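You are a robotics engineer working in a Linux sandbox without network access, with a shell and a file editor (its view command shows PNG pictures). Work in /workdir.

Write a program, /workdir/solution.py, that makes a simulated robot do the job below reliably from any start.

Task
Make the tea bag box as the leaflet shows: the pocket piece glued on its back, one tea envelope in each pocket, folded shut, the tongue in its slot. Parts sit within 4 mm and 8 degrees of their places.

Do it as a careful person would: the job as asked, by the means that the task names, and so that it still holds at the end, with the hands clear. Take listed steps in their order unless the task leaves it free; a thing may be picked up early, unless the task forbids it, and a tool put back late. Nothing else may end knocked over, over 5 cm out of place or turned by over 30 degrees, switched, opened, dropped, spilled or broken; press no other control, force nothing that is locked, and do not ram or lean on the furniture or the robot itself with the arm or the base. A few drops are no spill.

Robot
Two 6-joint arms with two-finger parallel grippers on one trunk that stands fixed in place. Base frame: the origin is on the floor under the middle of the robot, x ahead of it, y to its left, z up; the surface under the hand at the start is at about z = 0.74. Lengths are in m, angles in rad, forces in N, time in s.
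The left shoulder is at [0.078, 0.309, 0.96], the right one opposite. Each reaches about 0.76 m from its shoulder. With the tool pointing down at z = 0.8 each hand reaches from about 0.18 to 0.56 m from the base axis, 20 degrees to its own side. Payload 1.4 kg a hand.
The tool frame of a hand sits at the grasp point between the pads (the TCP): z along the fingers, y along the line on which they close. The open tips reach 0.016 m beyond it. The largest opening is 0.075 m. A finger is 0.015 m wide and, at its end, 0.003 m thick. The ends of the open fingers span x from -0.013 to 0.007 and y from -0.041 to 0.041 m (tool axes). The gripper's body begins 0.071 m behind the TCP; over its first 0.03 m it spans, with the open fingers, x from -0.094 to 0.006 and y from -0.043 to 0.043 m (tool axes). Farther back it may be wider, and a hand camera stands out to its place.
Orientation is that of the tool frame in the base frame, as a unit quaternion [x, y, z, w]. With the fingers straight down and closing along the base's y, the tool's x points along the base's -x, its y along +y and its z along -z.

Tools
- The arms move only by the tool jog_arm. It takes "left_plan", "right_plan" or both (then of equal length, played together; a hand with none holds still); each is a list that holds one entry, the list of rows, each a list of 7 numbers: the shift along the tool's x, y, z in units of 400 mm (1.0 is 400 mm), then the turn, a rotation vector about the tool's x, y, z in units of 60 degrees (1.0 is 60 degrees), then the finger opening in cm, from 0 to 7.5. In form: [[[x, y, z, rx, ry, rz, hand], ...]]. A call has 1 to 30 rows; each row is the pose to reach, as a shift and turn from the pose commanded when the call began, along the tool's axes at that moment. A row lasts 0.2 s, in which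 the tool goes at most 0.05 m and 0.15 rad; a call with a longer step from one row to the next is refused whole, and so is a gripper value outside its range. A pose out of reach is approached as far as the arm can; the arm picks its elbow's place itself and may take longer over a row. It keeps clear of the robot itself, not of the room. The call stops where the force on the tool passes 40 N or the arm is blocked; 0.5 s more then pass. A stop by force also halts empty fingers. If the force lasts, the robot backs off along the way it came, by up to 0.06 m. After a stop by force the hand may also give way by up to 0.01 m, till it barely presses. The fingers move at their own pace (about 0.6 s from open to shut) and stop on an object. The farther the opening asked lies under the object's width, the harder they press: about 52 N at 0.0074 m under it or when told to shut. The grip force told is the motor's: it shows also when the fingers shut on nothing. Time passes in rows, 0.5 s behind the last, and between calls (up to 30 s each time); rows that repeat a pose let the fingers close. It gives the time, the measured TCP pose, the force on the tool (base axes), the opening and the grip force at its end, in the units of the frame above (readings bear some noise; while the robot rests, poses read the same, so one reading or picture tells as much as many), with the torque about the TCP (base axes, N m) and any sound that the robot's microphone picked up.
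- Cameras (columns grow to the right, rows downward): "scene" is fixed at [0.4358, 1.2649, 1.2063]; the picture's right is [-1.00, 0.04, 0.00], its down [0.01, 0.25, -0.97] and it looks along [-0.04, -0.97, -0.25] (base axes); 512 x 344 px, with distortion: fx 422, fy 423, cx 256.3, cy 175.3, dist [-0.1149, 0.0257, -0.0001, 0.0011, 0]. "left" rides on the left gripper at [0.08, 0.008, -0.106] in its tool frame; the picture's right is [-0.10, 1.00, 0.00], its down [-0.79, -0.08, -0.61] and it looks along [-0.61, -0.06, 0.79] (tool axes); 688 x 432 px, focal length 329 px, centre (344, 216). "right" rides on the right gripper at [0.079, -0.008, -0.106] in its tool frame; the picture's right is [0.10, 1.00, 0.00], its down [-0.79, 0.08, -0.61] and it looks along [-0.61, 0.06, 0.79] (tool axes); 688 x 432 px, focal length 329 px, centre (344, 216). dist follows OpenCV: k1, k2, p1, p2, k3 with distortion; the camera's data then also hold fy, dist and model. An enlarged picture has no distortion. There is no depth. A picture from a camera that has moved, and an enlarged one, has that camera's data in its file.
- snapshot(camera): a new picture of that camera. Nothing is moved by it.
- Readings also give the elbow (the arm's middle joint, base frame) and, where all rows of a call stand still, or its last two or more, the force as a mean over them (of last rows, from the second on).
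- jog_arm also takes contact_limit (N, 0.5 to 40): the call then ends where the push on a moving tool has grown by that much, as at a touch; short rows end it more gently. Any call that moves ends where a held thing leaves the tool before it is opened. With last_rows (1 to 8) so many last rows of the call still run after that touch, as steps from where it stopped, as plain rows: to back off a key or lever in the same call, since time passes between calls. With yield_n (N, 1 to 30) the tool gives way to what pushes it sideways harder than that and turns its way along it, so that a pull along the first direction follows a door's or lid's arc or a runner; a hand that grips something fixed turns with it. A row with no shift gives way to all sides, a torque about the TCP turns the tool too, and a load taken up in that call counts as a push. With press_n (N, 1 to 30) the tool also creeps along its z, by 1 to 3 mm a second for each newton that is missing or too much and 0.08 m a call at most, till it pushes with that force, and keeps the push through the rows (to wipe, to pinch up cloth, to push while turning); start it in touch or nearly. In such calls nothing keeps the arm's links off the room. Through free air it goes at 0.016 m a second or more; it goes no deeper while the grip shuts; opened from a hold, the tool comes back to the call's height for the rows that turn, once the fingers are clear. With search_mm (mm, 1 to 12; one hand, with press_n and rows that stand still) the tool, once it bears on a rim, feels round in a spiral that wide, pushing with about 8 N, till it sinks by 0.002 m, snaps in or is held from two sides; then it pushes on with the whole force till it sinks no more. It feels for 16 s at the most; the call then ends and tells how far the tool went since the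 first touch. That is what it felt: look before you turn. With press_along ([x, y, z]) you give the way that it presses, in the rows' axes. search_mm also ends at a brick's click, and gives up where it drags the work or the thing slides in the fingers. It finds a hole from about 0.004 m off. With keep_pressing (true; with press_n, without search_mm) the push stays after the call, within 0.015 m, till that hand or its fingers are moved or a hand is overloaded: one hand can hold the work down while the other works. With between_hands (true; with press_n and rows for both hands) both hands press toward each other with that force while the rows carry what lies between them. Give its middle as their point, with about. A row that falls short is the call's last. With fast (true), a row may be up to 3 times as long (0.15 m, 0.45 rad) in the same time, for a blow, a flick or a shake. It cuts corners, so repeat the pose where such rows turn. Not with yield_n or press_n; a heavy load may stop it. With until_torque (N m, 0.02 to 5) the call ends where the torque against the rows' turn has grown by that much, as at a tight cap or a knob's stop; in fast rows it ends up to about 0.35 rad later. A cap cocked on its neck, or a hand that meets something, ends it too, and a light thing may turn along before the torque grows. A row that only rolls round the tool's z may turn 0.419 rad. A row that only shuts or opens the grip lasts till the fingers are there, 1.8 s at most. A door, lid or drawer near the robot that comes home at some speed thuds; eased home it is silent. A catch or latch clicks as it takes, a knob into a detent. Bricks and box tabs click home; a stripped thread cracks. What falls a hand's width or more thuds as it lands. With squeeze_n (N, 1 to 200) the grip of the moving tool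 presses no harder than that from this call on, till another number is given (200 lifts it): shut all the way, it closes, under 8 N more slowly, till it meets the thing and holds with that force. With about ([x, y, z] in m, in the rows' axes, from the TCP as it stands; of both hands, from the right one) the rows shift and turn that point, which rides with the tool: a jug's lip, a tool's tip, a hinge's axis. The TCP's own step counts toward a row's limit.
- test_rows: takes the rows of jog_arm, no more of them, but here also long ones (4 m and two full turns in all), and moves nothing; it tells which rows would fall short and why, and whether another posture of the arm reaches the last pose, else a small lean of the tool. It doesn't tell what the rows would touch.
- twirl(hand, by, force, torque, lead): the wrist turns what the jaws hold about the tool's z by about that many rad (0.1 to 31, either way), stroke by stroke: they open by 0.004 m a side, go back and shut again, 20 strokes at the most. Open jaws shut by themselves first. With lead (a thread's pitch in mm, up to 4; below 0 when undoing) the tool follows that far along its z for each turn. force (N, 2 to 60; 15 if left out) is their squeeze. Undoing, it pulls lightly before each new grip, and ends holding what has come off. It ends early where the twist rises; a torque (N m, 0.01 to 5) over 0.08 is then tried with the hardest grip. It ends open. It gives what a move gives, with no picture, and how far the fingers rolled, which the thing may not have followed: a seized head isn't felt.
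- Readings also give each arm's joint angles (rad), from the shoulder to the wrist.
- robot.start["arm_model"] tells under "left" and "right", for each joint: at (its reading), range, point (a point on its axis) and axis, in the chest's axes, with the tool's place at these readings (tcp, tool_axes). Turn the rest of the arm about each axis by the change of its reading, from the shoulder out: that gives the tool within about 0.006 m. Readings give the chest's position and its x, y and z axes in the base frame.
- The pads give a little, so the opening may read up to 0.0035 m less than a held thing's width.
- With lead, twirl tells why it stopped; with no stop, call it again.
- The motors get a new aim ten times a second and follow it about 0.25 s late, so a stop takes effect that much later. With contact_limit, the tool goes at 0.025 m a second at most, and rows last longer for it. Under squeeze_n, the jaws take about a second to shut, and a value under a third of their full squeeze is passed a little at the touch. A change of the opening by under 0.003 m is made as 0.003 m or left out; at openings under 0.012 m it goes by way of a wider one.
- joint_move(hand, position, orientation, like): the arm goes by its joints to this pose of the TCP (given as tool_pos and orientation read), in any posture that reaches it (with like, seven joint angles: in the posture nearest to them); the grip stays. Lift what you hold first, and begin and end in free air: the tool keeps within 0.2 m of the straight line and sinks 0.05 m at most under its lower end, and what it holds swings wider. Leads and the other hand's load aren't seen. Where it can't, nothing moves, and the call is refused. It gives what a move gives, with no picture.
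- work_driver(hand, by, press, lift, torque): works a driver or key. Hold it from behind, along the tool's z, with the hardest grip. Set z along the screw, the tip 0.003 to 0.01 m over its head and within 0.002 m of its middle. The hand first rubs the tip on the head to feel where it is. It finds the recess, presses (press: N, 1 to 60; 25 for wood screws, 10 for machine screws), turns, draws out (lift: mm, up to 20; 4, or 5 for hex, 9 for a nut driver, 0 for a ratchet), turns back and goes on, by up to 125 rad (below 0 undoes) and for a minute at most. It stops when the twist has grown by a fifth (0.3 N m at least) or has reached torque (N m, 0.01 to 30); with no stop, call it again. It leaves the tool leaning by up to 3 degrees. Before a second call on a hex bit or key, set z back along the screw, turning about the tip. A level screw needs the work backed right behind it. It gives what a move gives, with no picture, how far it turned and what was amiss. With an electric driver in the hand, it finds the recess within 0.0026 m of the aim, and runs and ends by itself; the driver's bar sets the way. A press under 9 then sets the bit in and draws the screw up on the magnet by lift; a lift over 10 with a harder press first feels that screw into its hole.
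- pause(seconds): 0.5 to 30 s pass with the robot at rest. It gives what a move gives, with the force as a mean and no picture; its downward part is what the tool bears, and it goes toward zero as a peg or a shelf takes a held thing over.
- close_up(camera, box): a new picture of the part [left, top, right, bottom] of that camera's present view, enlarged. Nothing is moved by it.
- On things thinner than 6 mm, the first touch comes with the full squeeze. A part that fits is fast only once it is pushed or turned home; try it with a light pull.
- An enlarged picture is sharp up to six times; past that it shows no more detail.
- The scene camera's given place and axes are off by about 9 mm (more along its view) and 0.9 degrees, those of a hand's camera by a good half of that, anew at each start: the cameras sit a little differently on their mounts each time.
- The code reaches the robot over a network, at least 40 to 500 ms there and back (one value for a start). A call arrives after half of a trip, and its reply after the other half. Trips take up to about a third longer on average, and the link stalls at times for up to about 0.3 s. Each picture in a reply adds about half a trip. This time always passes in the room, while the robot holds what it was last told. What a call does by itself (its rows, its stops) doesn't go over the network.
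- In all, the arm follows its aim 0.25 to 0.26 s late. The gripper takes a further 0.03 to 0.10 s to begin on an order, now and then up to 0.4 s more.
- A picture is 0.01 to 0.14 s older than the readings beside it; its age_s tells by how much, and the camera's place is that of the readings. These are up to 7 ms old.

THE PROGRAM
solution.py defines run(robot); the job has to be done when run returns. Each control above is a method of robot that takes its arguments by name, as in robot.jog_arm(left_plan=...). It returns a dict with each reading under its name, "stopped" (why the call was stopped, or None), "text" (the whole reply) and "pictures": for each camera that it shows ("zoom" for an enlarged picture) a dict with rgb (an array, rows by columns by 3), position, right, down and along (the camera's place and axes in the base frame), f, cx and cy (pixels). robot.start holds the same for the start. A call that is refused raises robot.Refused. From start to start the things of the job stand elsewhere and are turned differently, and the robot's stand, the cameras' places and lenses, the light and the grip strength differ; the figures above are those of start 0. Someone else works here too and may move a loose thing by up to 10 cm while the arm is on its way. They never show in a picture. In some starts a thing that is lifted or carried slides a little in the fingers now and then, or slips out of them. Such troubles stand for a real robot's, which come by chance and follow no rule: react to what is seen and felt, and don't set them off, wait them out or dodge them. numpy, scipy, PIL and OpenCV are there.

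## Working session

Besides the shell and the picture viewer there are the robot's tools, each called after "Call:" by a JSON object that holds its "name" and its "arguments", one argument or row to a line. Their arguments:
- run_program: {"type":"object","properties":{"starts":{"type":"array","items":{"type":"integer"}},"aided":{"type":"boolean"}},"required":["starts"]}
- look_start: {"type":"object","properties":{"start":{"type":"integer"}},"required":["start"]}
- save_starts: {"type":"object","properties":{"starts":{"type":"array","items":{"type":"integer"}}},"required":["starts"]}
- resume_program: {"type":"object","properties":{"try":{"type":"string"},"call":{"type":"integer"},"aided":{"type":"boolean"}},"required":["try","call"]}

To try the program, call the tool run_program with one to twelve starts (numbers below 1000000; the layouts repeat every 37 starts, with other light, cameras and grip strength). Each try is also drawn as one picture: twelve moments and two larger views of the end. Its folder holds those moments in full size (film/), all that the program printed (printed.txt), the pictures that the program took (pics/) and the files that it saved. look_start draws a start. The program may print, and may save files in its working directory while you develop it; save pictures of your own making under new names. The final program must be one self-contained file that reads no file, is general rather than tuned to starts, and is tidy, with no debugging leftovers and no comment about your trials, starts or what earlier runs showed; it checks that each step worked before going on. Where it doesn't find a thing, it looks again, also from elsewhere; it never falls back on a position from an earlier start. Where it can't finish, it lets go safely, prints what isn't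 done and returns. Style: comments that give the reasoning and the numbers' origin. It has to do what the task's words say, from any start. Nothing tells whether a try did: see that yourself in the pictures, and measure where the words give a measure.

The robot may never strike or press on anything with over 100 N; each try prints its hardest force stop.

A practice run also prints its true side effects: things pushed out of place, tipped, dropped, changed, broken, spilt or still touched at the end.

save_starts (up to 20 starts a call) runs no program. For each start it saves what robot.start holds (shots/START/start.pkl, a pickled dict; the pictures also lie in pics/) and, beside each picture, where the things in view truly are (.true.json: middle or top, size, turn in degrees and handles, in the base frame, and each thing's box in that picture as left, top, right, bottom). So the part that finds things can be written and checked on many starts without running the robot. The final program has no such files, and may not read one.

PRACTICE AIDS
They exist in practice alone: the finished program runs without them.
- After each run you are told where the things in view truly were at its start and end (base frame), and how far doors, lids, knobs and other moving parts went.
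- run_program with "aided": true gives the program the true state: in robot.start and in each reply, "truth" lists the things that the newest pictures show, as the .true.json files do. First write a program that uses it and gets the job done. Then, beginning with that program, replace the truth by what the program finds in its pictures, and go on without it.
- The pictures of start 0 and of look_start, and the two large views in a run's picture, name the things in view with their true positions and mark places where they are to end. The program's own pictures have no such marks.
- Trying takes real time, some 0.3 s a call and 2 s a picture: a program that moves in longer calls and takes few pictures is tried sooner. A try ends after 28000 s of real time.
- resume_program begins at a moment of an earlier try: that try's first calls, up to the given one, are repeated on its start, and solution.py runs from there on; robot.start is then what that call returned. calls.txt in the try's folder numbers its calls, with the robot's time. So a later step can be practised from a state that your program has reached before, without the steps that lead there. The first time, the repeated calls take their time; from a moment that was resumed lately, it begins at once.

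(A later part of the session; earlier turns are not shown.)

View /tmp/m.png

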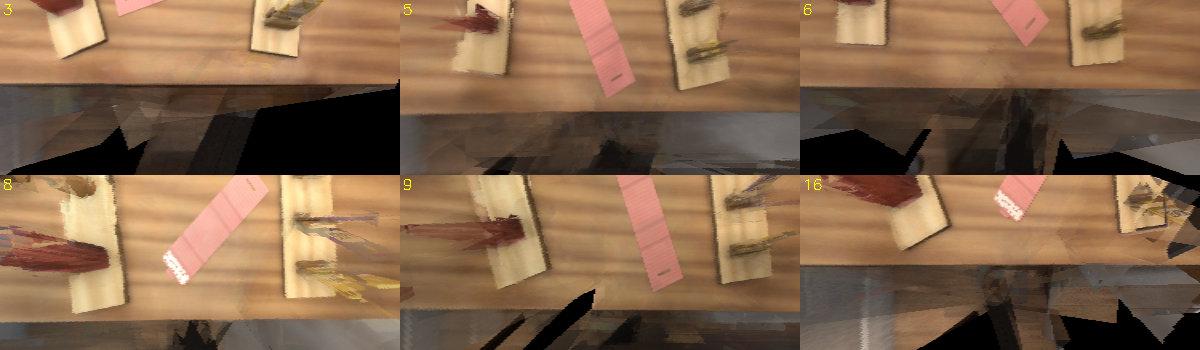

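```bash
cd /workdir && cat src/j_fill.py src/k_fold.py
```

```text
# ------------------------------------------------------------------------------------------------
# Steps 3 to 5: an envelope goes into each pocket.
# ------------------------------------------------------------------------------------------------
# In the rack an envelope is taken by its side edges from the label's side. Held so, the fingers would
# reach under it, so it is laid down and taken again at its tail, by the fingers' lowest corner.
RACK_GRIPS = [grip_at(vec(-3, 0, 9), vec(-22, 0, 0), 180, pitch - 90) for pitch in (40, 35, 30, 25, 18, 10, 0, -8)]
TAIL_GRIP = grip_at(TOE, vec(-30, 0, -2.2), 0, 36)
FLAT_GRIPS = [grip_at(TOE, vec(-8 if yaw == 0 else 8, 0, -2.2), yaw, pitch) for pitch in (10, 25, 0) for yaw in (0, 180)]


def entering(pocket, u, lift, dip):
    """An envelope's pose in the box's frame: the lower edge of its nose at u, lift (mm) over the
    pocket's floor, and its nose down by dip degrees."""
    R = about(Y, dip)
    return Pose(vec(u, 0, LEDGES[pocket][1] + lift) - R @ vec(34, 0, -2.5), R)


def way_in(pocket):
    """Aslant onto the ledge before the pocket's mouth, which forgives 3 mm along the way, and along the
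    floor, until the fingers are 2 mm from the side walls."""
    mouth = MOUTHS[pocket]
    return [entering(pocket, mouth - 12, 6.8, 9), entering(pocket, mouth + 2, -0.5, 9),
            entering(pocket, mouth + 6, 0, 7), entering(pocket, (9, 10.5, 13)[pocket], 0.8, 5)]


class Filler(Carrier):
    def filling_ease(self, box):
        return self.room.ease(self.right, [box @ way_in(k)[i] @ TAIL_GRIP for k in (0, 2) for i in (0, -1)], ("box", "table"), 0.075)

    def present_box(self):
        """Leave the box with its mouths toward the right hand and its top wing raised by about 12 degrees."""
        tilt = 0 if self.angles[TOP] > 8 else 32
        if not tilt and self.filling_ease(self.where["box"]) > 0.4:
            return
        places = sorted(self.places(self.filling_ease, [(0, 110)]),
                        key=lambda p: np.linalg.norm(p.p[:2] - (0.34, self.middle)) + abs(p.yaw - 70) / 600)
        pose = self.take_box_to([[p, tipped(p, TOP, tilt)] for p in places])[0]
        arm = self.arms[self.held["box"][0]]
        if tilt:
            self.tip_box(pose, TOP, tilt)
        self.set_down(pose)
        self.measure_creases(self.close_look(arm, "box"))
        self.park(self.left)

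    def fill(self, name):
        if name not in self.held:
            self.present_box()
        self.lay_ready(name, (self.where["box"] @ vec(-60, -110, 0))[:2], self.right, [TAIL_GRIP], RACK_GRIPS, FLAT_GRIPS)
        self.present_box()
        self.take(self.right, name, [TAIL_GRIP])
        self.check_held(name)
        self.insert(name)

    def over_roof(self, view, name):
        """Whether an envelope's colour shows on its pocket's roof, beside the notch."""
        pocket = ORDER.index(name)
        roof = np.array([vec(MOUTHS[pocket] + 3.5, side * v, ROOFS[pocket]) for v in range(20, 25) for side in (-1, 1)])
        share = sample(view.mask(name), view.pixels(self.where["box"] @ roof), 0).mean()
        note("  roof", name, share)  # DEV
        return share > 0.5

    def push_in(self, name, way):
        """The box is light and is pushed along by up to 10 mm, so the envelope is moved on until a picture shows it inside."""
        arm = self.right
        arm.creep(*(self.tool_for(name, self.where["box"] @ pose) for pose in way), step=0.003)
        for _ in range(3):
            view = self.look(arm)
            past = self.past(view, name)
            self.put("box", max((locate([past], BOX, "card", self.where["box"] @ Pose(vec(u, 0, 0)), UNMOVED, points=self.whole("box"))
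                                 for u in (0, 5, 10)), key=lambda entry: entry[1])[0])
            self.sight(past, "box")
            depth = (self.where["box"].inv() @ arm.pose @ self.held[name][1] @ vec(34, 0, 0))[0] / MM - MOUTHS[ORDER.index(name)]
            note("  depth", depth, tr("envelope", "box"))  # DEV
            if self.over_roof(view, name):
                break
            if depth > 6:
                return
            arm.creep(self.tool_for(name, self.where["box"] @ way[-1]), step=0.003)
        raise Trouble(f"the {name} envelope has not gone into its pocket")

    def insert(self, name):
        """The side walls leave the envelope 3 mm on either side, so it is lined up while it is over them."""
        arm, pocket = self.right, ORDER.index(name)
        way, held = way_in(pocket), self.held[name][1]
        self.hover(name, "box", lambda: self.where["box"] @ way[0], (((37 - LEDGES[pocket][1]) * MM, 0.0013), (0.0, 0.002)))
        note(tr("envelope", "box"))  # DEV
        if np.linalg.norm(self.held[name][1].minus(held)[3:]) > 0.2:
            raise Trouble(f"the {name} envelope has turned in the fingers")
        try:
            self.push_in(name, way)
        except Trouble:
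            arm.creep(*(self.tool_for(name, self.where["box"] @ pose) for pose in way[-2::-1]), step=0.008)
            raise
        self.let_go(name, None)
        note(tr("envelope", "box"))  # DEV


# ------------------------------------------------------------------------------------------------
# Steps 6 to 9: folding. The box lies across the robot, and each hand works on the wing on its own
# side with the tips of its shut fingers, leaning outward so that the two hands keep apart.
# ------------------------------------------------------------------------------------------------
ASIDE = Pose(vec(-11, 0, 0))        # the fingers keep to the far half of the tongue, so that the near half is seen
SPRUNG = 54         # degrees; where a crease comes to rest after it has been folded square
STRIP = -38         # u of the bare strip of the piece's plate, where a fingertip holds the box down


def leaning(box, point, lean):
    """The tool's pose with TIP at a point of the box's frame, the fingers' ends along the creases,
    the camera toward the robot and the hand leaning toward +u."""
    R = about(Y, lean) @ pointing(-90 * np.sign(box.R[1, 0]))
    return box @ Pose(point - R @ TIP, R)


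def resting(box, u, w, lean):
    """The same with the lower edge of the fingers' ends at u and w."""
    return leaning(box, vec(u, 0, w) - about(Y, lean) @ vec(3 * np.sign(lean), 0, 0), lean)


def pushing(box, angles, crease, distance, lean, gap=0.0):
    """The same with the fingers' ends (6 mm thick together) on the outside of the front or the flap,
    at a distance from its crease. While the panel is less steep than the fingers' flank (which
    tapers by 14 degrees), its far edge lies on the flank instead."""
    (u, way), end = CREASES[crease], FRONT_END if crease == FRONT else CREASES[TONGUE][0]
    R = about(Y, -way * max(angles[crease - 1] + angles[crease], 104 - abs(lean)))
    offset = vec(u + way * distance - end, 0, -gap - 3 * abs(R[:, 2] @ about(Y, lean)[:, 0]))
    return leaning(box, panel_frames(angles)[crease + 1] @ vec(end, 0, -CARD) + R @ offset, lean)


def between(*stations, step=10):
    """Angles on the way through these, at most step degrees apart."""
    way = [np.array(stations[0], float)]
    for station in stations[1:]:
        way += list(np.linspace(way[-1], station, int(np.abs(way[-1] - station).max() / step) + 2)[1:])
    return way


class Folder(Filler):
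    def folding_hands(self, box):
        """The hand on the front's side and the one on the top's."""
        return (self.left, self.right) if box.R[1, 0] > 0 else (self.right, self.left)

    def fold_ease(self, box):
        front, top = self.folding_hands(box)
        poses = {front: ((195, 32, 45), (150, 25, 45), (100, 95, 45), (75, 60, 45), (28, 38, 48)),
                 top: ((-160, 55, -50), (-116, 10, -50), (-116, 10, 25), (-104, 2, 22), (-100, 45, 22), (STRIP, 0, -35),
                       (-50, 70, -45), (-25, 50, -26), (-20, 38, 3), (-60, 75, 0))}
        # The more the elbow is stretched, the more the joints' friction makes the hand jerk up and down.
        elbow = top.chain.inverse(leaning(box, vec(-20, 0, 38), 3))[0][2]
        return min(1.5 * elbow - 0.15, *(self.room.ease(
            arm, [leaning(box, vec(u, 0, w), lean) for u, w, lean in poses[arm]], ("box", "table"), 0.0) for arm in poses))

    def seat_envelopes(self):
        """Tipped steeply over its bottom crease, the box lets the envelopes slide home. Their tails are then
        at u = -24.5, so none of their colours may show on the bare strip behind that."""
        folding = self.places(self.fold_ease, [(55, 125), (-125, -55)])
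        pose = self.take_box_to([[p, tipped(p, BOTTOM, 30), tipped(p, BOTTOM, 57)] for p in folding + self.places()])[0]
        self.tip_box(pose, BOTTOM, 57)
        self.set_down(pose)
        view = self.place_for_folding()
        for name, (_, floor) in zip(ORDER, LEDGES):
            shares = [sample(view.mask(name), view.pixels(self.where["box"] @ np.array([vec(u, v, floor + 2.5) for v in range(-20, 21, 2)])), 0).mean() for u in range(-22, -36, -2)]; note("  tail", name, np.array(shares), tr("box", "envelope"))  # DEV
            behind = self.where["box"] @ np.array([vec(-31, v, floor + 2.5) for v in range(-20, 21, 2)])
            if sample(view.mask(name), view.pixels(behind), 0).mean() > 0.4:
                raise Trouble(f"the {name} envelope has not slid home")

    def place_for_folding(self):
        """See to it that the box lies well for both hands, and take a picture of it from over the strip."""
        if self.fold_ease(self.where["box"]) < 0.7:
            folding = self.places(self.fold_ease, [(55, 125), (-125, -55)])
            if not folding or self.fold_ease(self.where["box"]) < 0.5 * self.fold_ease(folding[0]):
                self.set_down(self.take_box_to([[p] for p in folding])[0])
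        arm, holder = self.folding_hands(self.where["box"])
        holder.opening = arm.opening = 0
        self.park(arm)
        self.room.travel(holder, leaning(self.where["box"], vec(STRIP - 10, 0, 75), -35))
        view = self.look(holder)
        self.sight(view, "box")
        self.measure_creases(view)
        return view

    def hold_down(self, arm, u, w, lean, force):
        """Set the shut fingertips on a level part of the box and press."""
        pose = resting(self.where["box"], u, w, lean)
        arm.creep(pose.shifted(Z * 0.004), step=0.012)
        arm.settle()
        if not arm.press(force, 0.012):
            raise Trouble("the fingertips have not met the box")
        note("  holding", arm.hand, (arm.pose.p - pose.p) @ self.where["box"].R / MM, arm.force)  # DEV

    def sweep(self, arm, crease, *stations):
        """Push a wing through these stations: the angles of its two creases, the fingertips' distance
        from the outer one, and the hand's lean. A wing that has been folded before starts further on."""
        least = (*stations[0][:2], -np.inf, -np.inf)
        for *pair, distance, lean in between(*np.maximum(stations, least)):
            angles = self.angles.copy()
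            angles[crease - 1:crease + 1] = pair
            arm.creep(pushing(self.where["box"], angles, crease, distance, lean), step=0.012)
            if DEBUG: self.robot.snapshot(camera=arm.hand); note(np.array(pair), distance, tr(*HING), arm.force)  # DEV

    def fold_front(self):
        """One hand holds the box down. The other comes under the front and pushes the bottom up until
        it meets the piece; it slides down the upright front, folds that over and stays on it."""
        arm, holder = self.folding_hands(self.where["box"])
        self.hold_down(holder, STRIP, 0.8, -35, 3)
        self.measure_creases(self.look(holder), 1)
        box, (bottom, front) = self.where["box"], self.angles[:2]
        start = pushing(box, self.angles - 12 * np.eye(5)[BOTTOM], FRONT, 70, 45)
        self.room.travel(arm, start.shifted(box.R @ vec(42, 0, 10)))
        arm.creep(start, step=0.02)
        self.sweep(arm, FRONT, (bottom - 12, front, 70, 45), (bottom + 5, front + 2, 70, 45), (90, 8, 70, 45),
                   (90, 12, 22, 45), (90, 58, 20, 45), (90, 78, 20, 48))
        self.hold_down(arm, 28, 38, 48, 4)
        self.angles[:2] = 90, 90
        holder.go(holder.goal @ back(0.07), step=0.01)
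        self.measure_creases(self.look(holder), 2)

    def fork(self, lean, gap, top=None):
        """The fingers on either side of the tongue, their ends short of its crease by gap; with top, the
        wing is taken to have that angle."""
        angles = self.angles if top is None else (0, 0, top, 0, 0)
        crease = panel_frames(angles)[FLAP + 1] @ vec(CREASES[TONGUE][0], 0, -CARD / 2)
        return leaning(self.where["box"], crease, lean) @ back(gap * MM)

    def measure_wing(self, arm):
        """From the inner side the tongue stands out against the table. It is small, so it is measured
        in a close-up, starting from several angles."""
        arm.opening = 2
        arm.go(self.fork(15, 45), step=0.015)
        view, box = self.look(arm), self.where["box"]
        zoom = self.enlarge(view, box @ panel_frames(self.angles)[FLAP + 1] @ np.array([vec(-118, v, 0) for v in (-19, 19)]))
        fits = [locate_box([view, zoom], box, np.r_[self.angles[:TONGUE], guess], UNMOVED, (1, 1, 4, 2, 15)) for guess in (5, 50, 90)]
        box, angles, share = max(fits, key=lambda entry: entry[2])
        note("  wing", *[x for f in fits for x in (np.round(f[1][2:]), f[2])], tr(*HING))  # DEV
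        if share < 0.5:
            raise Trouble("the tongue is not to be made out")
        self.angles = np.minimum(angles, 100)       # beyond that the tongue is lost against the flap
        self.put("box", box)

    def crease_tongue(self, arm):
        """It is taken between the fingertips and turned up; then the outer finger wipes it over and presses
        it down to about 160 degrees, from where it springs back to a right angle."""
        def wipe(u, w, lean):
            """The outer finger's inner edge at w, and at u from the crease of the flat flap."""
            return leaning(self.where["box"], vec(CREASES[TONGUE][0] + u, 0, w) + about(Y, lean) @ vec(6, 0, 0), lean)

        def st(tag): note(tag, tr(*HING), arm.force, ((self.where["box"].inv() @ arm.pose @ TIP) / MM + (116, 0, 0)))  # DEV
        lean = max(-50, self.angles[TOP:].sum() - 90)
        arm.opening = 1.6
        arm.go(self.fork(lean, 40), step=0.015)
        arm.creep(self.fork(lean, 14), step=0.015)
        arm.settle()
        self.measure_creases(self.look(arm), 2)
        arm.creep(self.fork(lean, 1.5), step=0.005)
        arm.fingers(0.3, squeeze_n=200)
        arm.creep(self.fork(22, 1.5), step=0.02)
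        # The inner finger feels for the flap on the table, and then keeps just clear of it.
        arm.fingers(1.2)
        arm.creep(wipe(-3.5, 8, 15))
        arm.settle()
        if not arm.press(2, 0.012):
            raise Trouble("the fingertips have not met the flap")
        w = 2 + (self.where["box"].inv() @ arm.pose @ TIP - about(Y, 15) @ vec(6, 0, 0))[2] / MM
        if DEBUG: self.robot.snapshot(camera=arm.hand); st(w)  # DEV
        arm.trim = np.zeros(6)
        arm.creep(wipe(-2, w, 15), wipe(5.5, w, 15), step=0.003)
        arm.settle()
        if DEBUG: self.robot.snapshot(camera=arm.hand); st("over")  # DEV
        arm.creep(wipe(5.5, w, 6), step=0.006)
        arm.settle()
        arm.press(4, 0.008)
        if DEBUG: self.robot.snapshot(camera=arm.hand); st("pressed")  # DEV
        arm.trim = np.zeros(6)
        arm.go(wipe(-4, w + 4, 10), wipe(-6, 25, 12), step=0.005)
        self.angles[TOP:] = 5, 0, 90

    def raise_wing(self, arm):
        """By the tongue, so far that it stays at about 13 degrees. The crease's friction keeps the tongue on
        the side it came from, so it is turned to a right angle again as the wing goes back."""
        arm.creep(self.fork(8, 16), step=0.015)
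        arm.settle()
        arm.creep(self.fork(8, 2.5))
        arm.fingers(0, squeeze_n=8)
        arm.creep(self.fork(13, 2.5, 15), self.fork(22, 2.5, 38), self.fork(18, 2.5, 15), step=0.01)
        arm.fingers(1.6)
        arm.go(self.fork(18, 15, 15), step=0.008)
        self.angles[TOP:TONGUE] = 13, 1

    def bend_tongue(self):
        """The tongue goes into its slot only if it stays at about a right angle, and the wing has to
        stand so high that a finger gets under it."""
        arm = self.folding_hands(self.where["box"])[1]
        for _ in range(8):
            self.measure_wing(arm)
            if self.angles[TONGUE] < 75:
                self.crease_tongue(arm)
            elif self.angles[TOP] < 9:
                self.raise_wing(arm)
            else:
                return
        raise Trouble("the tongue does not stay bent")

    def sight_slot(self, view, spread):
        slot = self.slot
        sights = [(view, shape, colour, lambda x, shape=shape, camera=view.camera: (slot.nudged(x) @ shape.points, camera))
                  for shape, colour in ((SLIT, "dark"), (OVAL, "white"))]
        x, shares = fit(sights, spread, ROUGH)
        note("  slot", shares, x[:3] @ slot.R / MM, np.degrees(x[5]))  # DEV
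        if shares.max() < 0.5:
            raise Trouble("the slot is not to be made out")
        self.slot = slot.nudged(x)

    def feel_front(self):
        box = self.where["box"]
        arm = self.folding_hands(box)[1]
        self.slot = Pose(box @ vec(-15.5, 0, 37.5), about(Z, box.yaw))
        arm.opening = 0
        arm.go(leaning(box, vec(-60, 0, 75), 0), step=0.015)
        arm.creep(resting(self.slot, -12, 12, 0), step=0.03)
        self.sight_slot(self.look(arm), (0.01, 0.01, 0.002, 1e-4, 1e-4, 0.03))
        arm.creep(resting(self.slot, -12, 3, 0))
        arm.settle()
        if not arm.press(2, 0.012):
            raise Trouble("the fingertips have not met the box")
        note("  front at", self.slot.inv() @ arm.pose @ TIP / MM, arm.force)  # DEV
        self.slot = self.slot.shifted(Z * (arm.pose @ TIP - self.slot.p)[2])
        arm.go(resting(self.slot, -12, 15, 0))

    def fold_top(self):
        box = self.where["box"]
        holder, arm = self.folding_hands(box)
        arm.opening = 0
        arm.go(leaning(box, vec(-50, 0, 85), -10), leaning(box, vec(-140, 0, 50), -45), step=0.015)
        self.measure_creases(self.look(arm), (1, 1, 5, 5, 2))
        box, (top, flap) = self.where["box"], self.angles[TOP:TONGUE]
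        start = pushing(box, self.angles, FLAP, 21.5, -45)
        start = start.shifted(Z * max(0, TABLE + 0.003 - (start @ TIP)[2]))
        arm.creep(start.shifted(box.R @ vec(-15, 0, 0)), step=0.012)
        arm.settle()
        arm.creep(start)
        self.sweep(arm, FLAP, (top + 5, flap + 1, 21.5, -45), (30, 5, 21.5, -45), (90, 6, 21.5, -45), (93, 15, 21.5, -45), (92, 60, 21.5, -26))

    def slot_gap(self, arm):
        """How much of the slot's width (mm) shows black ahead of the tongue."""
        view = self.look(arm)
        bare = copy.copy(view)
        bare.hidden = view.hidden.copy()
        bare.hide(self.slot @ (np.array([(u, v, w) for u in (-9, 7) for v in (-14, 14) for w in (1, 4)]) * MM))
        self.sight_slot(bare, (0.003, 0.003, 0.0002, 1e-4, 1e-4, 0.01))
        side, across = np.sign((self.slot.inv() @ view.camera.p)[1]), np.arange(-3, 5, 0.1)
        grid = self.slot @ (np.array([[(u, side * v, 0) for u in across] for v in np.arange(2, 16, 0.5)]) * MM)
        zoom = self.enlarge(view, grid.reshape(-1, 3))
        red = sample(cv2.GaussianBlur(zoom.rgb[..., 0].astype(np.float32), (0, 0), 1.5), zoom.pixels(grid), 255)
        black, profile = np.percentile(red, 1), red[:10].mean(0)
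        note("   profile", black, np.round(profile[::4]))  # DEV
        return 0.1 * np.sum(profile < black + 0.3 * (np.median(profile[across > 3]) - black))

    def tuck(self):
        """With the fingers 14 mm apart, the rear one presses the flap down and carries it along by friction, and
        the front one is hooked over the tongue. The tongue leaves 2.7 mm of the slot's width free: what shows
        of that tells where its tip is. False if it does not find the slot."""
        arm = self.folding_hands(self.slot)[1]

        def hook(u, w, lean=3):
            """The rear finger's inner edge at u and w."""
            return leaning(self.slot, vec(u, 0, w) + about(Y, lean) @ vec(7, 0, 0), lean) @ ASIDE

        def step(u, w):
            arm.creep(hook(u, w), step=0.004)
            arm.settle(0.001, 2)
            gap = self.slot_gap(arm)
            at = (self.slot.inv() @ arm.pose @ TIP - about(Y, 3) @ vec(7, 0, 0)) / MM
            note("  tuck", u, w, at, "gap", gap, tr(*HING), arm.force)  # DEV
            return at[0], at[2], gap

        def find_slot():
            """The tip is lined up at w = 9, just above the front. At 5.4 it is either 2 mm deep in the slot, or it
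            bears on the rim, and then it drops in as it is moved on. Returns the finger's u."""
            u = -11.5
            for _ in range(12):
                at, w, gap = step(u, 9)
                if 0.3 < gap < 2.5:
                    at, w, gap = step(at + gap - 0.3, 5.4)
                    for _ in range(4):
                        if w < 6.1 and 0.3 < gap < (1.9 if arm.clicks == clicks else 3):
                            return at
                        at, w, gap = step(at + (gap - 1 if gap > 0.3 else -1.5), 5.4)
                    arm.creep(hook(at, 9))
                u = at + (gap - 1.2 if gap > 0.3 else -1.8)

        arm.opening, clicks = 1.4, arm.clicks
        arm.creep(hook(-11, 11, -26), hook(-10, 9.5, -12), hook(-10, 9.5, 0), step=0.004)
        u = find_slot()
        # The flap is taken down, and forward until the tongue stands upright, but no farther than to the click.
        for du, w in () if u is None else ((0.5, 4.4), (1, 3.4), (2.5, 3.4), (4, 3.2), (5.5, 3), (7, 3)):
            if arm.clicks > clicks:
                break
            arm.creep(hook(u + du, w))
            if 1: self.robot.snapshot(camera=arm.hand); note("  home", du, w, self.slot.inv() @ arm.pose @ TIP / MM, tr(*HING))  # DEV
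        if u is not None:
            arm.press(4 if arm.clicks > clicks else 10, 0.006)
        arm.go(arm.goal.shifted(Z * 0.04), step=0.005)
        return u is not None

    def is_shut(self, arm):
        """Whether the flap stays down over the slot's edge, by its white print."""
        view = self.look(arm)
        share = max(locate([view], PRINT, "white", self.slot @ Pose(vec(u, 0, 1.5)), (0.004, 0.004, 0.001, 0.01, 0.01, 0.04))[1]
                    for u in (-12, -6, 0, 6, 12))       # the light box follows the fingers a little as they let go
        note("  shut", 0.0, share, arm.clicks, tr(*HING))  # DEV
        return share > 0.5

    def shut(self):
        self.place_for_folding()
        holder, arm = self.folding_hands(self.where["box"])
        self.fold_front()
        ck(self, "front")  # DEV
        self.bend_tongue()
        ck(self, "bent")  # DEV
        self.feel_front()
        for _ in range(3):
            self.fold_top()
            ck(self, "over")  # DEV
            if self.tuck() and self.is_shut(arm):
                self.angles = SHUT.copy()
                self.put("box", self.where["box"])
                holder.go(holder.goal.shifted(Z * 0.012), holder.goal.shifted(Z * 0.012) @ back(0.06), step=0.006)
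                if self.is_shut(arm):
                    return
                break
            self.angles[TOP:TONGUE] = SPRUNG
        raise Trouble("the tongue has not caught in its slot")
```

```bash
cd /workdir && cat t76.py; ./o 083_start9 330 | sed -n 38,44p; ./o 083_start9 200 | tail -22
```

```text
exec(open('/workdir/dev0.py').read())
import time
def note(*a): pass
job=job_at('079_start6','s4'); t=time.time(); arm=job.right
w=job.room.way(arm,Pose((0.27,-0.33, 0.98), pointing(0, 10))); print(time.time()-t, arm.q, np.array(w))
w=[arm.q]+w; print([round(apart(np.concatenate(arm.balls(a+(b-a)*s)),job.left.bulk())/MM) for a,b in zip(w,w[1:]) for s in np.linspace(0,1,6)])
for s in range(20):
    job=fake(s); box=job.where['box']
    g=job.placing_grips(box); o=''
    if g:
        job.put('piece',None); job.held['piece']=('left',g[0].inv())
        job.left.q=job.left.joints_for(box.shifted(Z*.02)@g[0]); job.left.width=.0676; got=[]
        job.room.travel=lambda arm,p: got.append(p)
        job.post_watch(); c=box.inv()@(got[0]@job.right.mount()).p/MM; o=round(np.degrees(np.arctan2(c[0]-15,abs(c[1]))))
    job.put('piece',None); job.glued=True; job.angles[:]=24,0,12,1,0
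    for n in ORDER: job.put(n,None)
    P=job.places(job.fold_ease, [(55, 125), (-125, -55)])
    print(s,[PLACING_GRIPS.index(x) for x in g],'skew',o,'fold',len(P),P and (round(float(job.fold_ease(P[0])),2),np.round(P[0].p[:2]/MM),round(P[0].yaw)))
#470 t546 TROUBLE set the pocket piece on the back the piece is not to be made out from the side box=[ 359. -128.  741.]/-81.0/0 piece=[ 332. -132.  767.]/-81.0/1 envelope=[ 475. -322.  782.]/-82.0/90 envelope=[ 296. -346.  782.]/-82.0/90 envelope=[ 386. -334.  782.]/-82.0/90 bottom=-0.0 front=0.1 top=0.2 flap=-0.0 tongue=-0.0 g
#477 t558    !! ['right hand out of reach, approached as far as the arm can: row 4 (row 4: the arm would meet the other arm; short by 0.032 m and 0.035 rad)', 'the left forearm leant on something, up to 6 N']
#479 t560    !! ['right hand out of reach, approached as far as the arm can: row 1 (row 1: the arm would meet the other arm; short by 0.012 m and 0.017 rad)']
#481 t562    !! ['right hand out of reach, approached as far as the arm can: row 2 (row 2: the arm would meet the other arm; short by 0.032 m and 0.017 rad)']
#483 t564    !! ['right hand out of reach, approached as far as the arm can: row 1 (row 1: the arm would meet the other arm; short by 0.012 m and 0.0 rad)']
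#517 t602   lay ([360.   85.9 740. ] mm, [  -0.    -0.  -149.7] deg) 5
#520 t607   held piece 0.8486 ([-2.9 -0.8 27.1] mm, [-175.8    0.7   32.9] deg) [-4.72 -0.32 -1.45] [ 1.33 11.84 -0.56]
#654 t730   across 0.9939 [0.84] [-0. -0.54 0. ] [ 0.4 -0.27] -0.3024 cam [147.95 264.92 191.8 ]
#654 t730 PIECE OFFSET aimed [-0.06 -0.54 5.44] camera end 0.1164 dropped ([ 0.4 -0.5 -0.3] mm, [ 0.  -0.3 -0.1] deg)
#654 t730 DONE set the pocket piece on the back box=[ 359. -128.  741.]/-81.0/0 piece=[ 359. -127.  759.]/-81.0/0 envelope=[ 475. -322.  782.]/-82.0/90 envelope=[ 296. -346.  782.]/-82.0/90 envelope=[
#654 t730 == checkpoint s4
#654 t730   places 1.5
#654 t730   box [('left', 7)] ([334.7 -55.6 741.5] mm, [ 0.   0.  66.6] deg)
#670 t751   shut on box 0.0676 7.9 [ 0.1 -1.7 2.9]
#675 t763   held box 0.3156 ([ 0.5 -0.2 28.6] mm, [173.4  -0.6 -45.4] deg) [-0.6 -0.2 2.46] [-0.52 0.88 -0.52]
#675 t763 TROUBLE put the green envelope in the box is not to be made out in the hand box=[ 359. -128.  741.]/-81.0/0 piece=[328. -59. 783.]/157.0/2 envelope=[ 475. -322.  782.]/-82.0/90 envelope=[ 29
#680 t770   places 1.0
#683 t772   held box 0.307 ([-0.1 -0.6 27.8] mm, [174.6   0.1 -43.4] deg) [-1.27 -0.56 1.69] [ 0.26 -0.52 -0.24]
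#683 t772 TROUBLE put the green envelope in the box is not to be made out in the hand box=[ 359. -128.  741.]/-81.0/0 piece=[359. -67. 781.]/171.0/1 envelope=[ 475. -322.  782.]/-82.0/90 envelope=[ 29
#687 t778   places 1.0
#691 t781   held box 0.292 ([-0.7 -0.6 28.1] mm, [174.2   0.1 -42.8] deg) [-1.78 -0.56 1.98] [-0.25 -0.86 -0.09]
#691 t781 TROUBLE put the green envelope in the box is not to be made out in the hand box=[ 359. -128.  741.]/-81.0/0 piece=[362. -68. 784.]/172.0/1 envelope=[ 475. -322.  782.]/-82.0/90 envelope=[ 29
#695 t787   places 1.0
#699 t791   held box 0.2961 ([-0.  -0.5 27.8] mm, [174.6   0.1 -43.5] deg) [-1.15 -0.55 1.69] [ 0.32 -0.48 -0.28]
#699 t791 TROUBLE put the green envelope in the box is not to be made out in the hand box=[ 359. -128.  741.]/-81.0/0 piece=[362. -67. 783.]/172.0/1 envelope=[ 475. -322.  782.]/-82.0/90 envelope=[ 29
#704 t797   places 1.0
#707 t800   held box 0.2902 ([-0.3 -0.6 28. ] mm, [174.5   0.1 -43.3] deg) [-1.43 -0.59 1.86] [ 0.14 -0.58 -0.19]
#707 t800 TROUBLE put the green envelope in the box is not to be made out in the hand box=[ 359. -128.  741.]/-81.0/0 piece=[363. -68. 784.]/172.0/1 envelope=[ 475. -322.  782.]/-82.0/90 envelope=[ 29
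#716 t816 end cpu 44.7485
```

```bash
cd /workdir && wc -l src/*.py && cat src/h_glue.py
```

```text
   137 src/a_geom.py
   122 src/b_shapes.py
   289 src/c_eyes.py
   207 src/d_arm.py
   125 src/e_room.py
   308 src/f_survey.py
   214 src/g_handle.py
   304 src/h_glue.py
    96 src/i_box.py
    97 src/j_fill.py
   336 src/k_fold.py
    85 src/l_job.py
  2320 total


# ------------------------------------------------------------------------------------------------
# Steps 1 and 2 of the leaflet: the pocket piece is glued on the back panel.
# ------------------------------------------------------------------------------------------------
# Across the pleats from above, with the camera at either end.
TOP_GRIPS = [Pose(vec(12, 0, 22), pointing(yaw, pitch)) for pitch in (0, 15, -15, 28) for yaw in (0, 180)]
# The same for placing the piece: leaning so, the camera sees the blank's far end between the fingers.
PLACING_GRIPS = [Pose(vec(11, 0, 23), pointing(yaw, pitch)) for pitch in (12, 19) for yaw in (0, 180)]
# v of the two beads of glue and of some spare ones; they run from u = -25 to 25, well inside the piece's plate.
BEADS = (-18, 18, 0, -28, 28)


def upright_grip(pitch):
    """Across the standing piece's pleats. Its plate is wider than the open hand, so the fingers'
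    slanting edge (47 degrees off their line) has to pass it, by 6 mm."""
    u = max(0.7 * pitch - 29.5, -19.5)
    return grip_at(HEEL, vec(u, 0, max(11, 6 + (u + 44.5) * np.tan(np.radians(47 - pitch)))), 180, pitch - 90)


class Gluer(Hands):
    def __init__(self, robot):
        super().__init__(robot)
        self.beads, self.spare_beads = list(BEADS[:2]), list(BEADS[2:])       # those that are still to be drawn

    def placing_grips(self, blank):
        """The grips with which the left hand can set the piece on the blank, if that has this pose, and still can
        if the piece turns by 7 degrees between the pads."""
        return [g for g in PLACING_GRIPS if self.room.ease(
            self.left, [(blank @ g @ hinged(TIP, a)).shifted(Z * h) for a in (-7, 7) for h in (0.005, 0.03)] + [blank @ g @ back(0.04)],
            ("box", "table"), 0.075) > 0.3]

    def fetch_blank(self):
        """If the blank is out of the left hand's easy reach, the shut fingertips drag it nearer."""
        footprint = dotted(BLANK.points)

        def tips(pose, u, arm):
            point = pose @ vec(u, 0, 0)
            return grip_at(HEEL, point, heading(point - arm.chain.base), 20)

        for _ in range(4):
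            blank = self.where["box"]
            if self.placing_grips(blank):
                return
            shifts = sorted((vec(x, y, 0) for x in range(-160, 161, 20) for y in range(-160, 161, 20)), key=np.linalg.norm)
            options = [(blank.shifted(d), u, arm) for d in shifts
                       if self.clear_of(blank.shifted(d) @ footprint, ("box",)) > 0.005 and self.placing_grips(blank.shifted(d * 0.75))
                       for u in (65, -66, 115) for arm in self.arms.values()]          # clear of any glue
            goal, u, arm = first_good(options, lambda o: self.room.ease(
                o[2], [tips(p, *o[1:]).shifted(Z * h) for p in (blank, o[0]) for h in (0, 0.05)], ("box", "table"), 0.0), "fetch the blank")
            self.park(self.room.other(arm))
            arm.opening = 0
            self.room.travel(arm, tips(blank, u, arm).shifted(Z * 0.05))
            if self.sight(self.look(arm), "box") < 0.01:
                arm.creep(tips(blank, u, arm).shifted(Z * 0.004), step=0.015)
                arm.press(5, 0.012)
                for share in np.linspace(0, 1, int(np.linalg.norm(goal.p - blank.p) / 0.01) + 2)[1:]:
                    arm.go(tips(blank.shifted((goal.p - blank.p) * share), u, arm).shifted(Z * (arm.goal @ HEEL - blank.p)[2]))
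                    arm.press(5, 0.004)
                arm.go(arm.goal.shifted(Z * 0.05))
                self.put("box", goal)
                self.sight(self.close_look(arm, "box"), "box")
            self.park(arm)
        raise Trouble("the blank cannot be brought within reach")

    def lay_piece(self):
        """The piece stands on its end: it is laid on its back, so that it can be taken from above."""
        self.fetch_blank()
        self.lay_ready("piece", (0.32, 0.2), self.left, self.placing_grips(self.where["box"]),
                       [upright_grip(pitch) for pitch in (45, 40, 35, 30, 25, 20, 16, 12, 8)], TOP_GRIPS)

    def take_bottle(self):
        arm, bottle = self.left, self.where["bottle"]
        ahead = heading(bottle.p - arm.chain.base) - bottle.yaw
        grip = self.approach(arm, "bottle", [Pose(vec(0, 0, 82), pointing(ahead + yaw, pitch))
                                             for yaw in (0, -20, 20, -40) for pitch in (30, 38, 22, 45)], 0.04)
        arm.creep(self.where["bottle"] @ grip, step=0.015)
        arm.settle(0.001)
        # The bottle is round: its frame is turned so that -x faces the camera.
        self.where["bottle"] = Pose(self.where["bottle"].p, about(Z, heading(arm.pose.R[:, 1]) - 90))
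        self.put("hole", self.where["bottle"])
        self.close_on(arm, "bottle")
        taken = arm.pose
        arm.creep(arm.goal.shifted(Z * 0.05), step=0.012)
        self.look_past("bottle", "hole")
        # The way back is the way out, so that the errors of the arm and of the camera cancel.
        self.bottle_home, self.hole_seen = taken @ self.held["bottle"][1], self.where["hole"].p

    def white(self, view, points):
        """The share of these points of the blank at which glue shows."""
        return sample(cv2.dilate(view.mask("white"), np.ones((3, 3), np.uint8)), view.pixels(self.where["box"] @ np.array(points)), 0).mean()

    def count_beads(self):
        view = self.close_look(self.left, "box")
        self.sight(view, "box")
        note("  dots", np.array([self.white(view, [vec(u, v, 1) for u in range(-22, 23, 2)]) for v in BEADS]))  # DEV
        return sum(self.white(view, [vec(u, v, 1) for u in range(-22, 23, 2)]) > 0.5 for v in BEADS)

    def glue(self):
        while True:
            while self.beads:
                if "bottle" not in self.held:
                    self.take_bottle()
                self.draw_bead()
            if "bottle" in self.held:
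                self.return_bottle()
            count = self.count_beads()
            if count >= 2 or not self.spare_beads:
                break
            self.beads = [self.spare_beads.pop(0)]
        if not count:
            raise Trouble("no glue shows on the blank")

    def draw_bead(self):
        """The glue flows where the nozzle is within 4 mm of the card. The nozzle must not press on the card, or the
        blank may stick to the table: so it comes down by steps until a drop shows, and the bead is drawn just below that."""
        arm, v = self.left, self.beads[0]

        def nozzle(u, w):
            return self.tool_for("bottle", Pose(self.where["box"] @ vec(u, v, w), about(Z, ahead)))

        ahead = heading(self.where["box"].p - arm.chain.base)
        for _ in range(4):
            self.room.travel(arm, nozzle(-25, 40))
            if self.look_past("bottle", "box") < 0.01:
                break
        arm.creep(nozzle(-25, 10), step=0.015)
        arm.settle(0.001)
        del self.beads[0]
        heights = [10]
        for w in np.arange(7.5, -5, -1.2):
            arm.creep(nozzle(-25, w))
            view = self.look(arm)
            tip = self.where["box"].inv() @ (arm.pose @ self.held["bottle"][1]).p
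            heights.append(tip[2] / MM)
            drop = self.white(view, [tip * (1, 1, 0) + vec(a, b, 0) for a in range(-5, 6) for b in range(-5, 6)])
            note("  drop", w, heights[-1], drop, arm.force)  # DEV
            if drop > 0.15:
                break
        else:
            raise Trouble("no glue flows")
        w = min(heights[-1], np.mean(heights[-2:]) - 1.6)
        arm.creep(nozzle(-18, w), nozzle(25, w), step=0.008)
        note("  bead", w, arm.force)  # DEV
        arm.go(nozzle(25, 15))

    def return_bottle(self):
        """The cap has 1.3 mm of play in the hole. Where it bears on the rim, 10 mm higher than at home,
        places round about are tried."""
        arm = self.left

        def home():
            moved = (self.where["hole"].p - self.hole_seen) * (1, 1, 0)
            raised = max(0, self.hole_seen[2] - self.bottle_home.p[2])      # it may have slid as it was lifted
            return self.bottle_home.shifted(moved * (np.linalg.norm(moved) > 0.004) + Z * raised)

        for _ in range(5):
            self.room.travel(arm, self.tool_for("bottle", home().shifted(Z * 0.045)))
            arm.settle()
            if self.look_past("bottle", "hole") < 0.003:
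                break
        for offset in [np.zeros(3)] + [about(Z, a) @ vec(r, 0, 0) for r in (2, 4) for a in range(0, 360, 45)]:
            arm.creep(self.tool_for("bottle", home().shifted(offset + Z * 0.013)), step=0.008)
            arm.settle()
            arm.press(2, 0.02)
            short = (arm.pose @ self.held["bottle"][1]).p - home().p
            note("  home", offset / MM, short / MM, arm.force)  # DEV
            if short[2] < 0.0045:
                break
            arm.go(arm.goal.shifted(Z * 0.008), step=0.008)
            self.check_held("bottle")
        else:
            raise Trouble("the bottle does not go into its holder")
        self.put("hole", None)
        self.let_go("bottle", self.stance("bottle", arm.pose @ self.held["bottle"][1])[1])
        self.sight(self.look(arm), "bottle")

    def hover(self, name, other, place, stages):
        """Bring a held thing down over its place, place(), by stages (height, tolerance). At each it is
        moved until a picture shows it that near."""
        arm, points = self.arms[self.held[name][0]], self.whole(name)
        self.room.travel(arm, self.tool_for(name, place().shifted(Z * stages[0][0])))
        for height, within in stages:
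            for k in range(6):
                arm.creep(self.tool_for(name, place().shifted(Z * height)), step=0.015)
                arm.settle(within / 3)
                self.look_past(name, other)
                miss = arm.pose @ self.held[name][1] @ points - place().shifted(Z * height) @ points
                note("  hover", height, np.linalg.norm(miss[:, :2], axis=1).mean() / MM, miss.mean(0) / MM)  # DEV
                if np.linalg.norm(miss[:, :2], axis=1).mean() < within * (1 + k / 4):
                    break
            else:
                raise Trouble(f"the {name} cannot be brought to its place")

    def gauge_piece(self):
        """Measure the held piece closely, by the end of its plate that shows against the bare table."""
        arm, view = self.left, self.look(self.left)
        self.check_held("piece", view)
        held, camera = self.held["piece"][1], arm.mount()
        end = 44.5 * np.sign((held.inv() @ camera.p)[0])
        zoom = self.enlarge(view, held @ np.array([vec(end, -39, 0), vec(end, 39, 0), vec(end / 3, 0, 0)]), camera)
        x, shares = fit([(v, shape, "card", lambda x, shape=shape: (held.nudged(x) @ shape.points, camera))
                         for v, shape in ((view, PIECE), (zoom, PLATE))], [0.002] * 3 + [0.02] * 3, ROUGH[1:])
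        note("  gauge", shares, x[:3] / MM, np.degrees(x[3:]))  # DEV
        if shares.min() < 0.3:
            raise Trouble("the piece is not to be made out in the hand")
        self.held["piece"] = (arm.hand, held.nudged(x))

    def gauge_blank(self, view):
        """The same for the blank under the piece. Its creases do not show, so its far end is measured."""
        box = self.where["box"]
        far = (TONGUE_END, -95) if (box.inv() @ view.camera.p)[0] > 0 else (140, FRONT_END)
        zoom = self.enlarge(view, box @ np.array([vec(u, v, 0) for u in far for v in (-40, 40)]))
        views = [self.past(v, "piece") for v in (view, zoom)]
        box = locate(views[:1], BLANK, "card", box, UNMOVED)[0]
        box, share = locate(views, BLANK, "card", box, [0.003] * 3 + [0.015] * 3, ROUGH[1:])
        note("  blank", share, box.minus(self.where["box"])[:3] @ box.R / MM)  # DEV
        if share < 0.6:
            raise Trouble("the blank is not to be made out")
        self.put("box", box)

    def post_watch(self):
        """Set the right hand's camera to look across the blank, as nearly square to it as the arms allow."""
        arm, box = self.right, self.where["box"]
        beside = np.concatenate([self.left.bulk()] + [balls for h in (0, 0.04) for balls in self.left.balls(
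            self.left.joints_for(self.tool_for("piece", box.shifted(Z * h))))]) + vec(0, 0, 0, 35)
        poses = [facing(box @ vec(15, 0, 15), pointing(box.yaw + side + skew, pitch, roll), distance)
                 for skew in (0, 12, -12, 24, -24, 36, -36, 48, -48, 60, -60) for side in (90, -90)
                 for pitch in (33, 24, 42) for distance in (0.3, 0.35, 0.4) for roll in (0, 25, -25)]
        self.room.travel(arm, first_good(poses, lambda p: self.room.ease(arm, [p], beside=beside) / 1.5, "watch the piece"))

    def gauge_across(self, piece):
        """The piece's pose on the blank, put right by the right hand's camera, which has both in one picture. It
        shows the very ways in which the piece can slide between the pads: along the blank, up, and tilting."""
        def placed(x):
            return piece.nudged(np.array((x[0], 0, x[1], 0, x[2], 0)))

        def fitted(view, spread, x=None):
            view, camera = view.without(BLANK, box @ BLANK.points), view.camera
            return fit([(view, PIECE, "card", lambda x: (box @ placed(x) @ PIECE.points, camera))], spread, ROUGH, x=x)

        view, box = self.look(self.right), self.where["box"]
        box = locate([view.without(PIECE, box @ piece @ PIECE.points)], FACE, "face", box, [0.005] * 3 + [0.02] * 3)[0]
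        x = fitted(view, (0.005, 0.005, 0.1))[0]
        points = box @ placed(x) @ PIECE.points
        ends = [self.enlarge(view, box @ FACE.points[part]) for part in (FACE.points[:, 0] < -0.1, FACE.points[:, 0] > 0.16)]
        close = self.enlarge(view, points)
        box, flat = locate([v.without(PIECE, points) for v in (view, close, *ends)], FACE, "face", box, [0.003] * 3 + [0.02] * 3, ROUGH[2:])
        x, shares = fitted(close, (0.005, 0.005, 0.1), x)
        note("  across", flat, shares, piece.p / MM, x[:2] / MM, np.degrees(x[2]), "cam", box.inv() @ view.camera.p / MM)  # DEV
        if flat < 0.6 or shares[0] < 0.4:
            raise Trouble("the piece is not to be made out from the side")
        return placed(x)

    def gauge_both(self):
        """The left hand's camera tells how the blank lies crosswise, and the right one's all the rest."""
        arm = self.left
        if not arm.gripping:
            raise Trouble("the piece has slipped out")
        self.gauge_blank(self.look(arm))
        tool = self.where["box"].inv() @ arm.pose
        self.held["piece"] = (arm.hand, tool.inv() @ self.gauge_across(tool @ self.held["piece"][1]))

    def line_up(self):
        """The plate is only 3 mm shorter than the back panel, and if it lies 1 mm off along the blank, its edge
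        keeps a wing from folding. The arm cannot be set that closely, so it comes down again and again
        until it happens to stop right."""
        arm, corners = self.left, PLATE.points[:4]

        def miss():
            return (self.where["box"].inv() @ arm.pose @ self.held["piece"][1] @ corners - corners) / MM

        for k in range(30):
            arm.alight(self.tool_for("piece", self.where["box"].shifted(Z * 0.007)))
            within = 0.25 + 0.015 * k
            if k % 5 == 4 or np.abs(miss()[:, 0]).max() < within + 0.2:
                self.gauge_both()
                note("  line up", k, miss()[:, 0], miss().mean(0), miss()[:, 2])  # DEV
                if np.all(np.abs(miss() - (0, 0, 6.5)) < (within, 1.5, 2.5)):
                    return
        raise Trouble("the piece cannot be brought to its place")

    def place_piece(self):
        arm = self.left
        self.lay_piece()
        self.take(arm, "piece", self.placing_grips(self.where["box"]))
        aside = first_good([arm.goal.shifted(Z * h) for h in (0.06, 0.04, 0.02)],       # above its own shadow
                           lambda p: self.room.ease(arm, [p]), "raise the piece")
        arm.go(aside, step=0.01)
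        self.gauge_piece()
        for _ in range(4):
            self.room.travel(arm, self.tool_for("piece", self.where["box"].shifted(Z * 0.025)))
            if self.sight(self.past(self.look(arm), "piece"), "box") < 0.01:
                break
        self.post_watch()
        self.gauge_both()
        self.line_up()
        # The glue takes hold within seconds of the first touch, however the piece stands then: so the
        # piece is not pushed into it but let go from these few mm, and falls flat.
        aimed = self.where["box"].inv() @ arm.pose @ self.held["piece"][1]; side = (self.held["piece"][1].inv() @ arm.mount().p)[0]  # DEV
        self.let_go("piece", None, 0.04)
        self.glued = True
        self.put("box", self.stance("box", self.where["box"])[1])
        with contextlib.suppress(Trouble): note("PIECE OFFSET aimed", aimed.p / MM, "camera end", side, "dropped", self.gauge_across(Pose(aimed.p * Y, about(Z, aimed.yaw))))  # DEV
```

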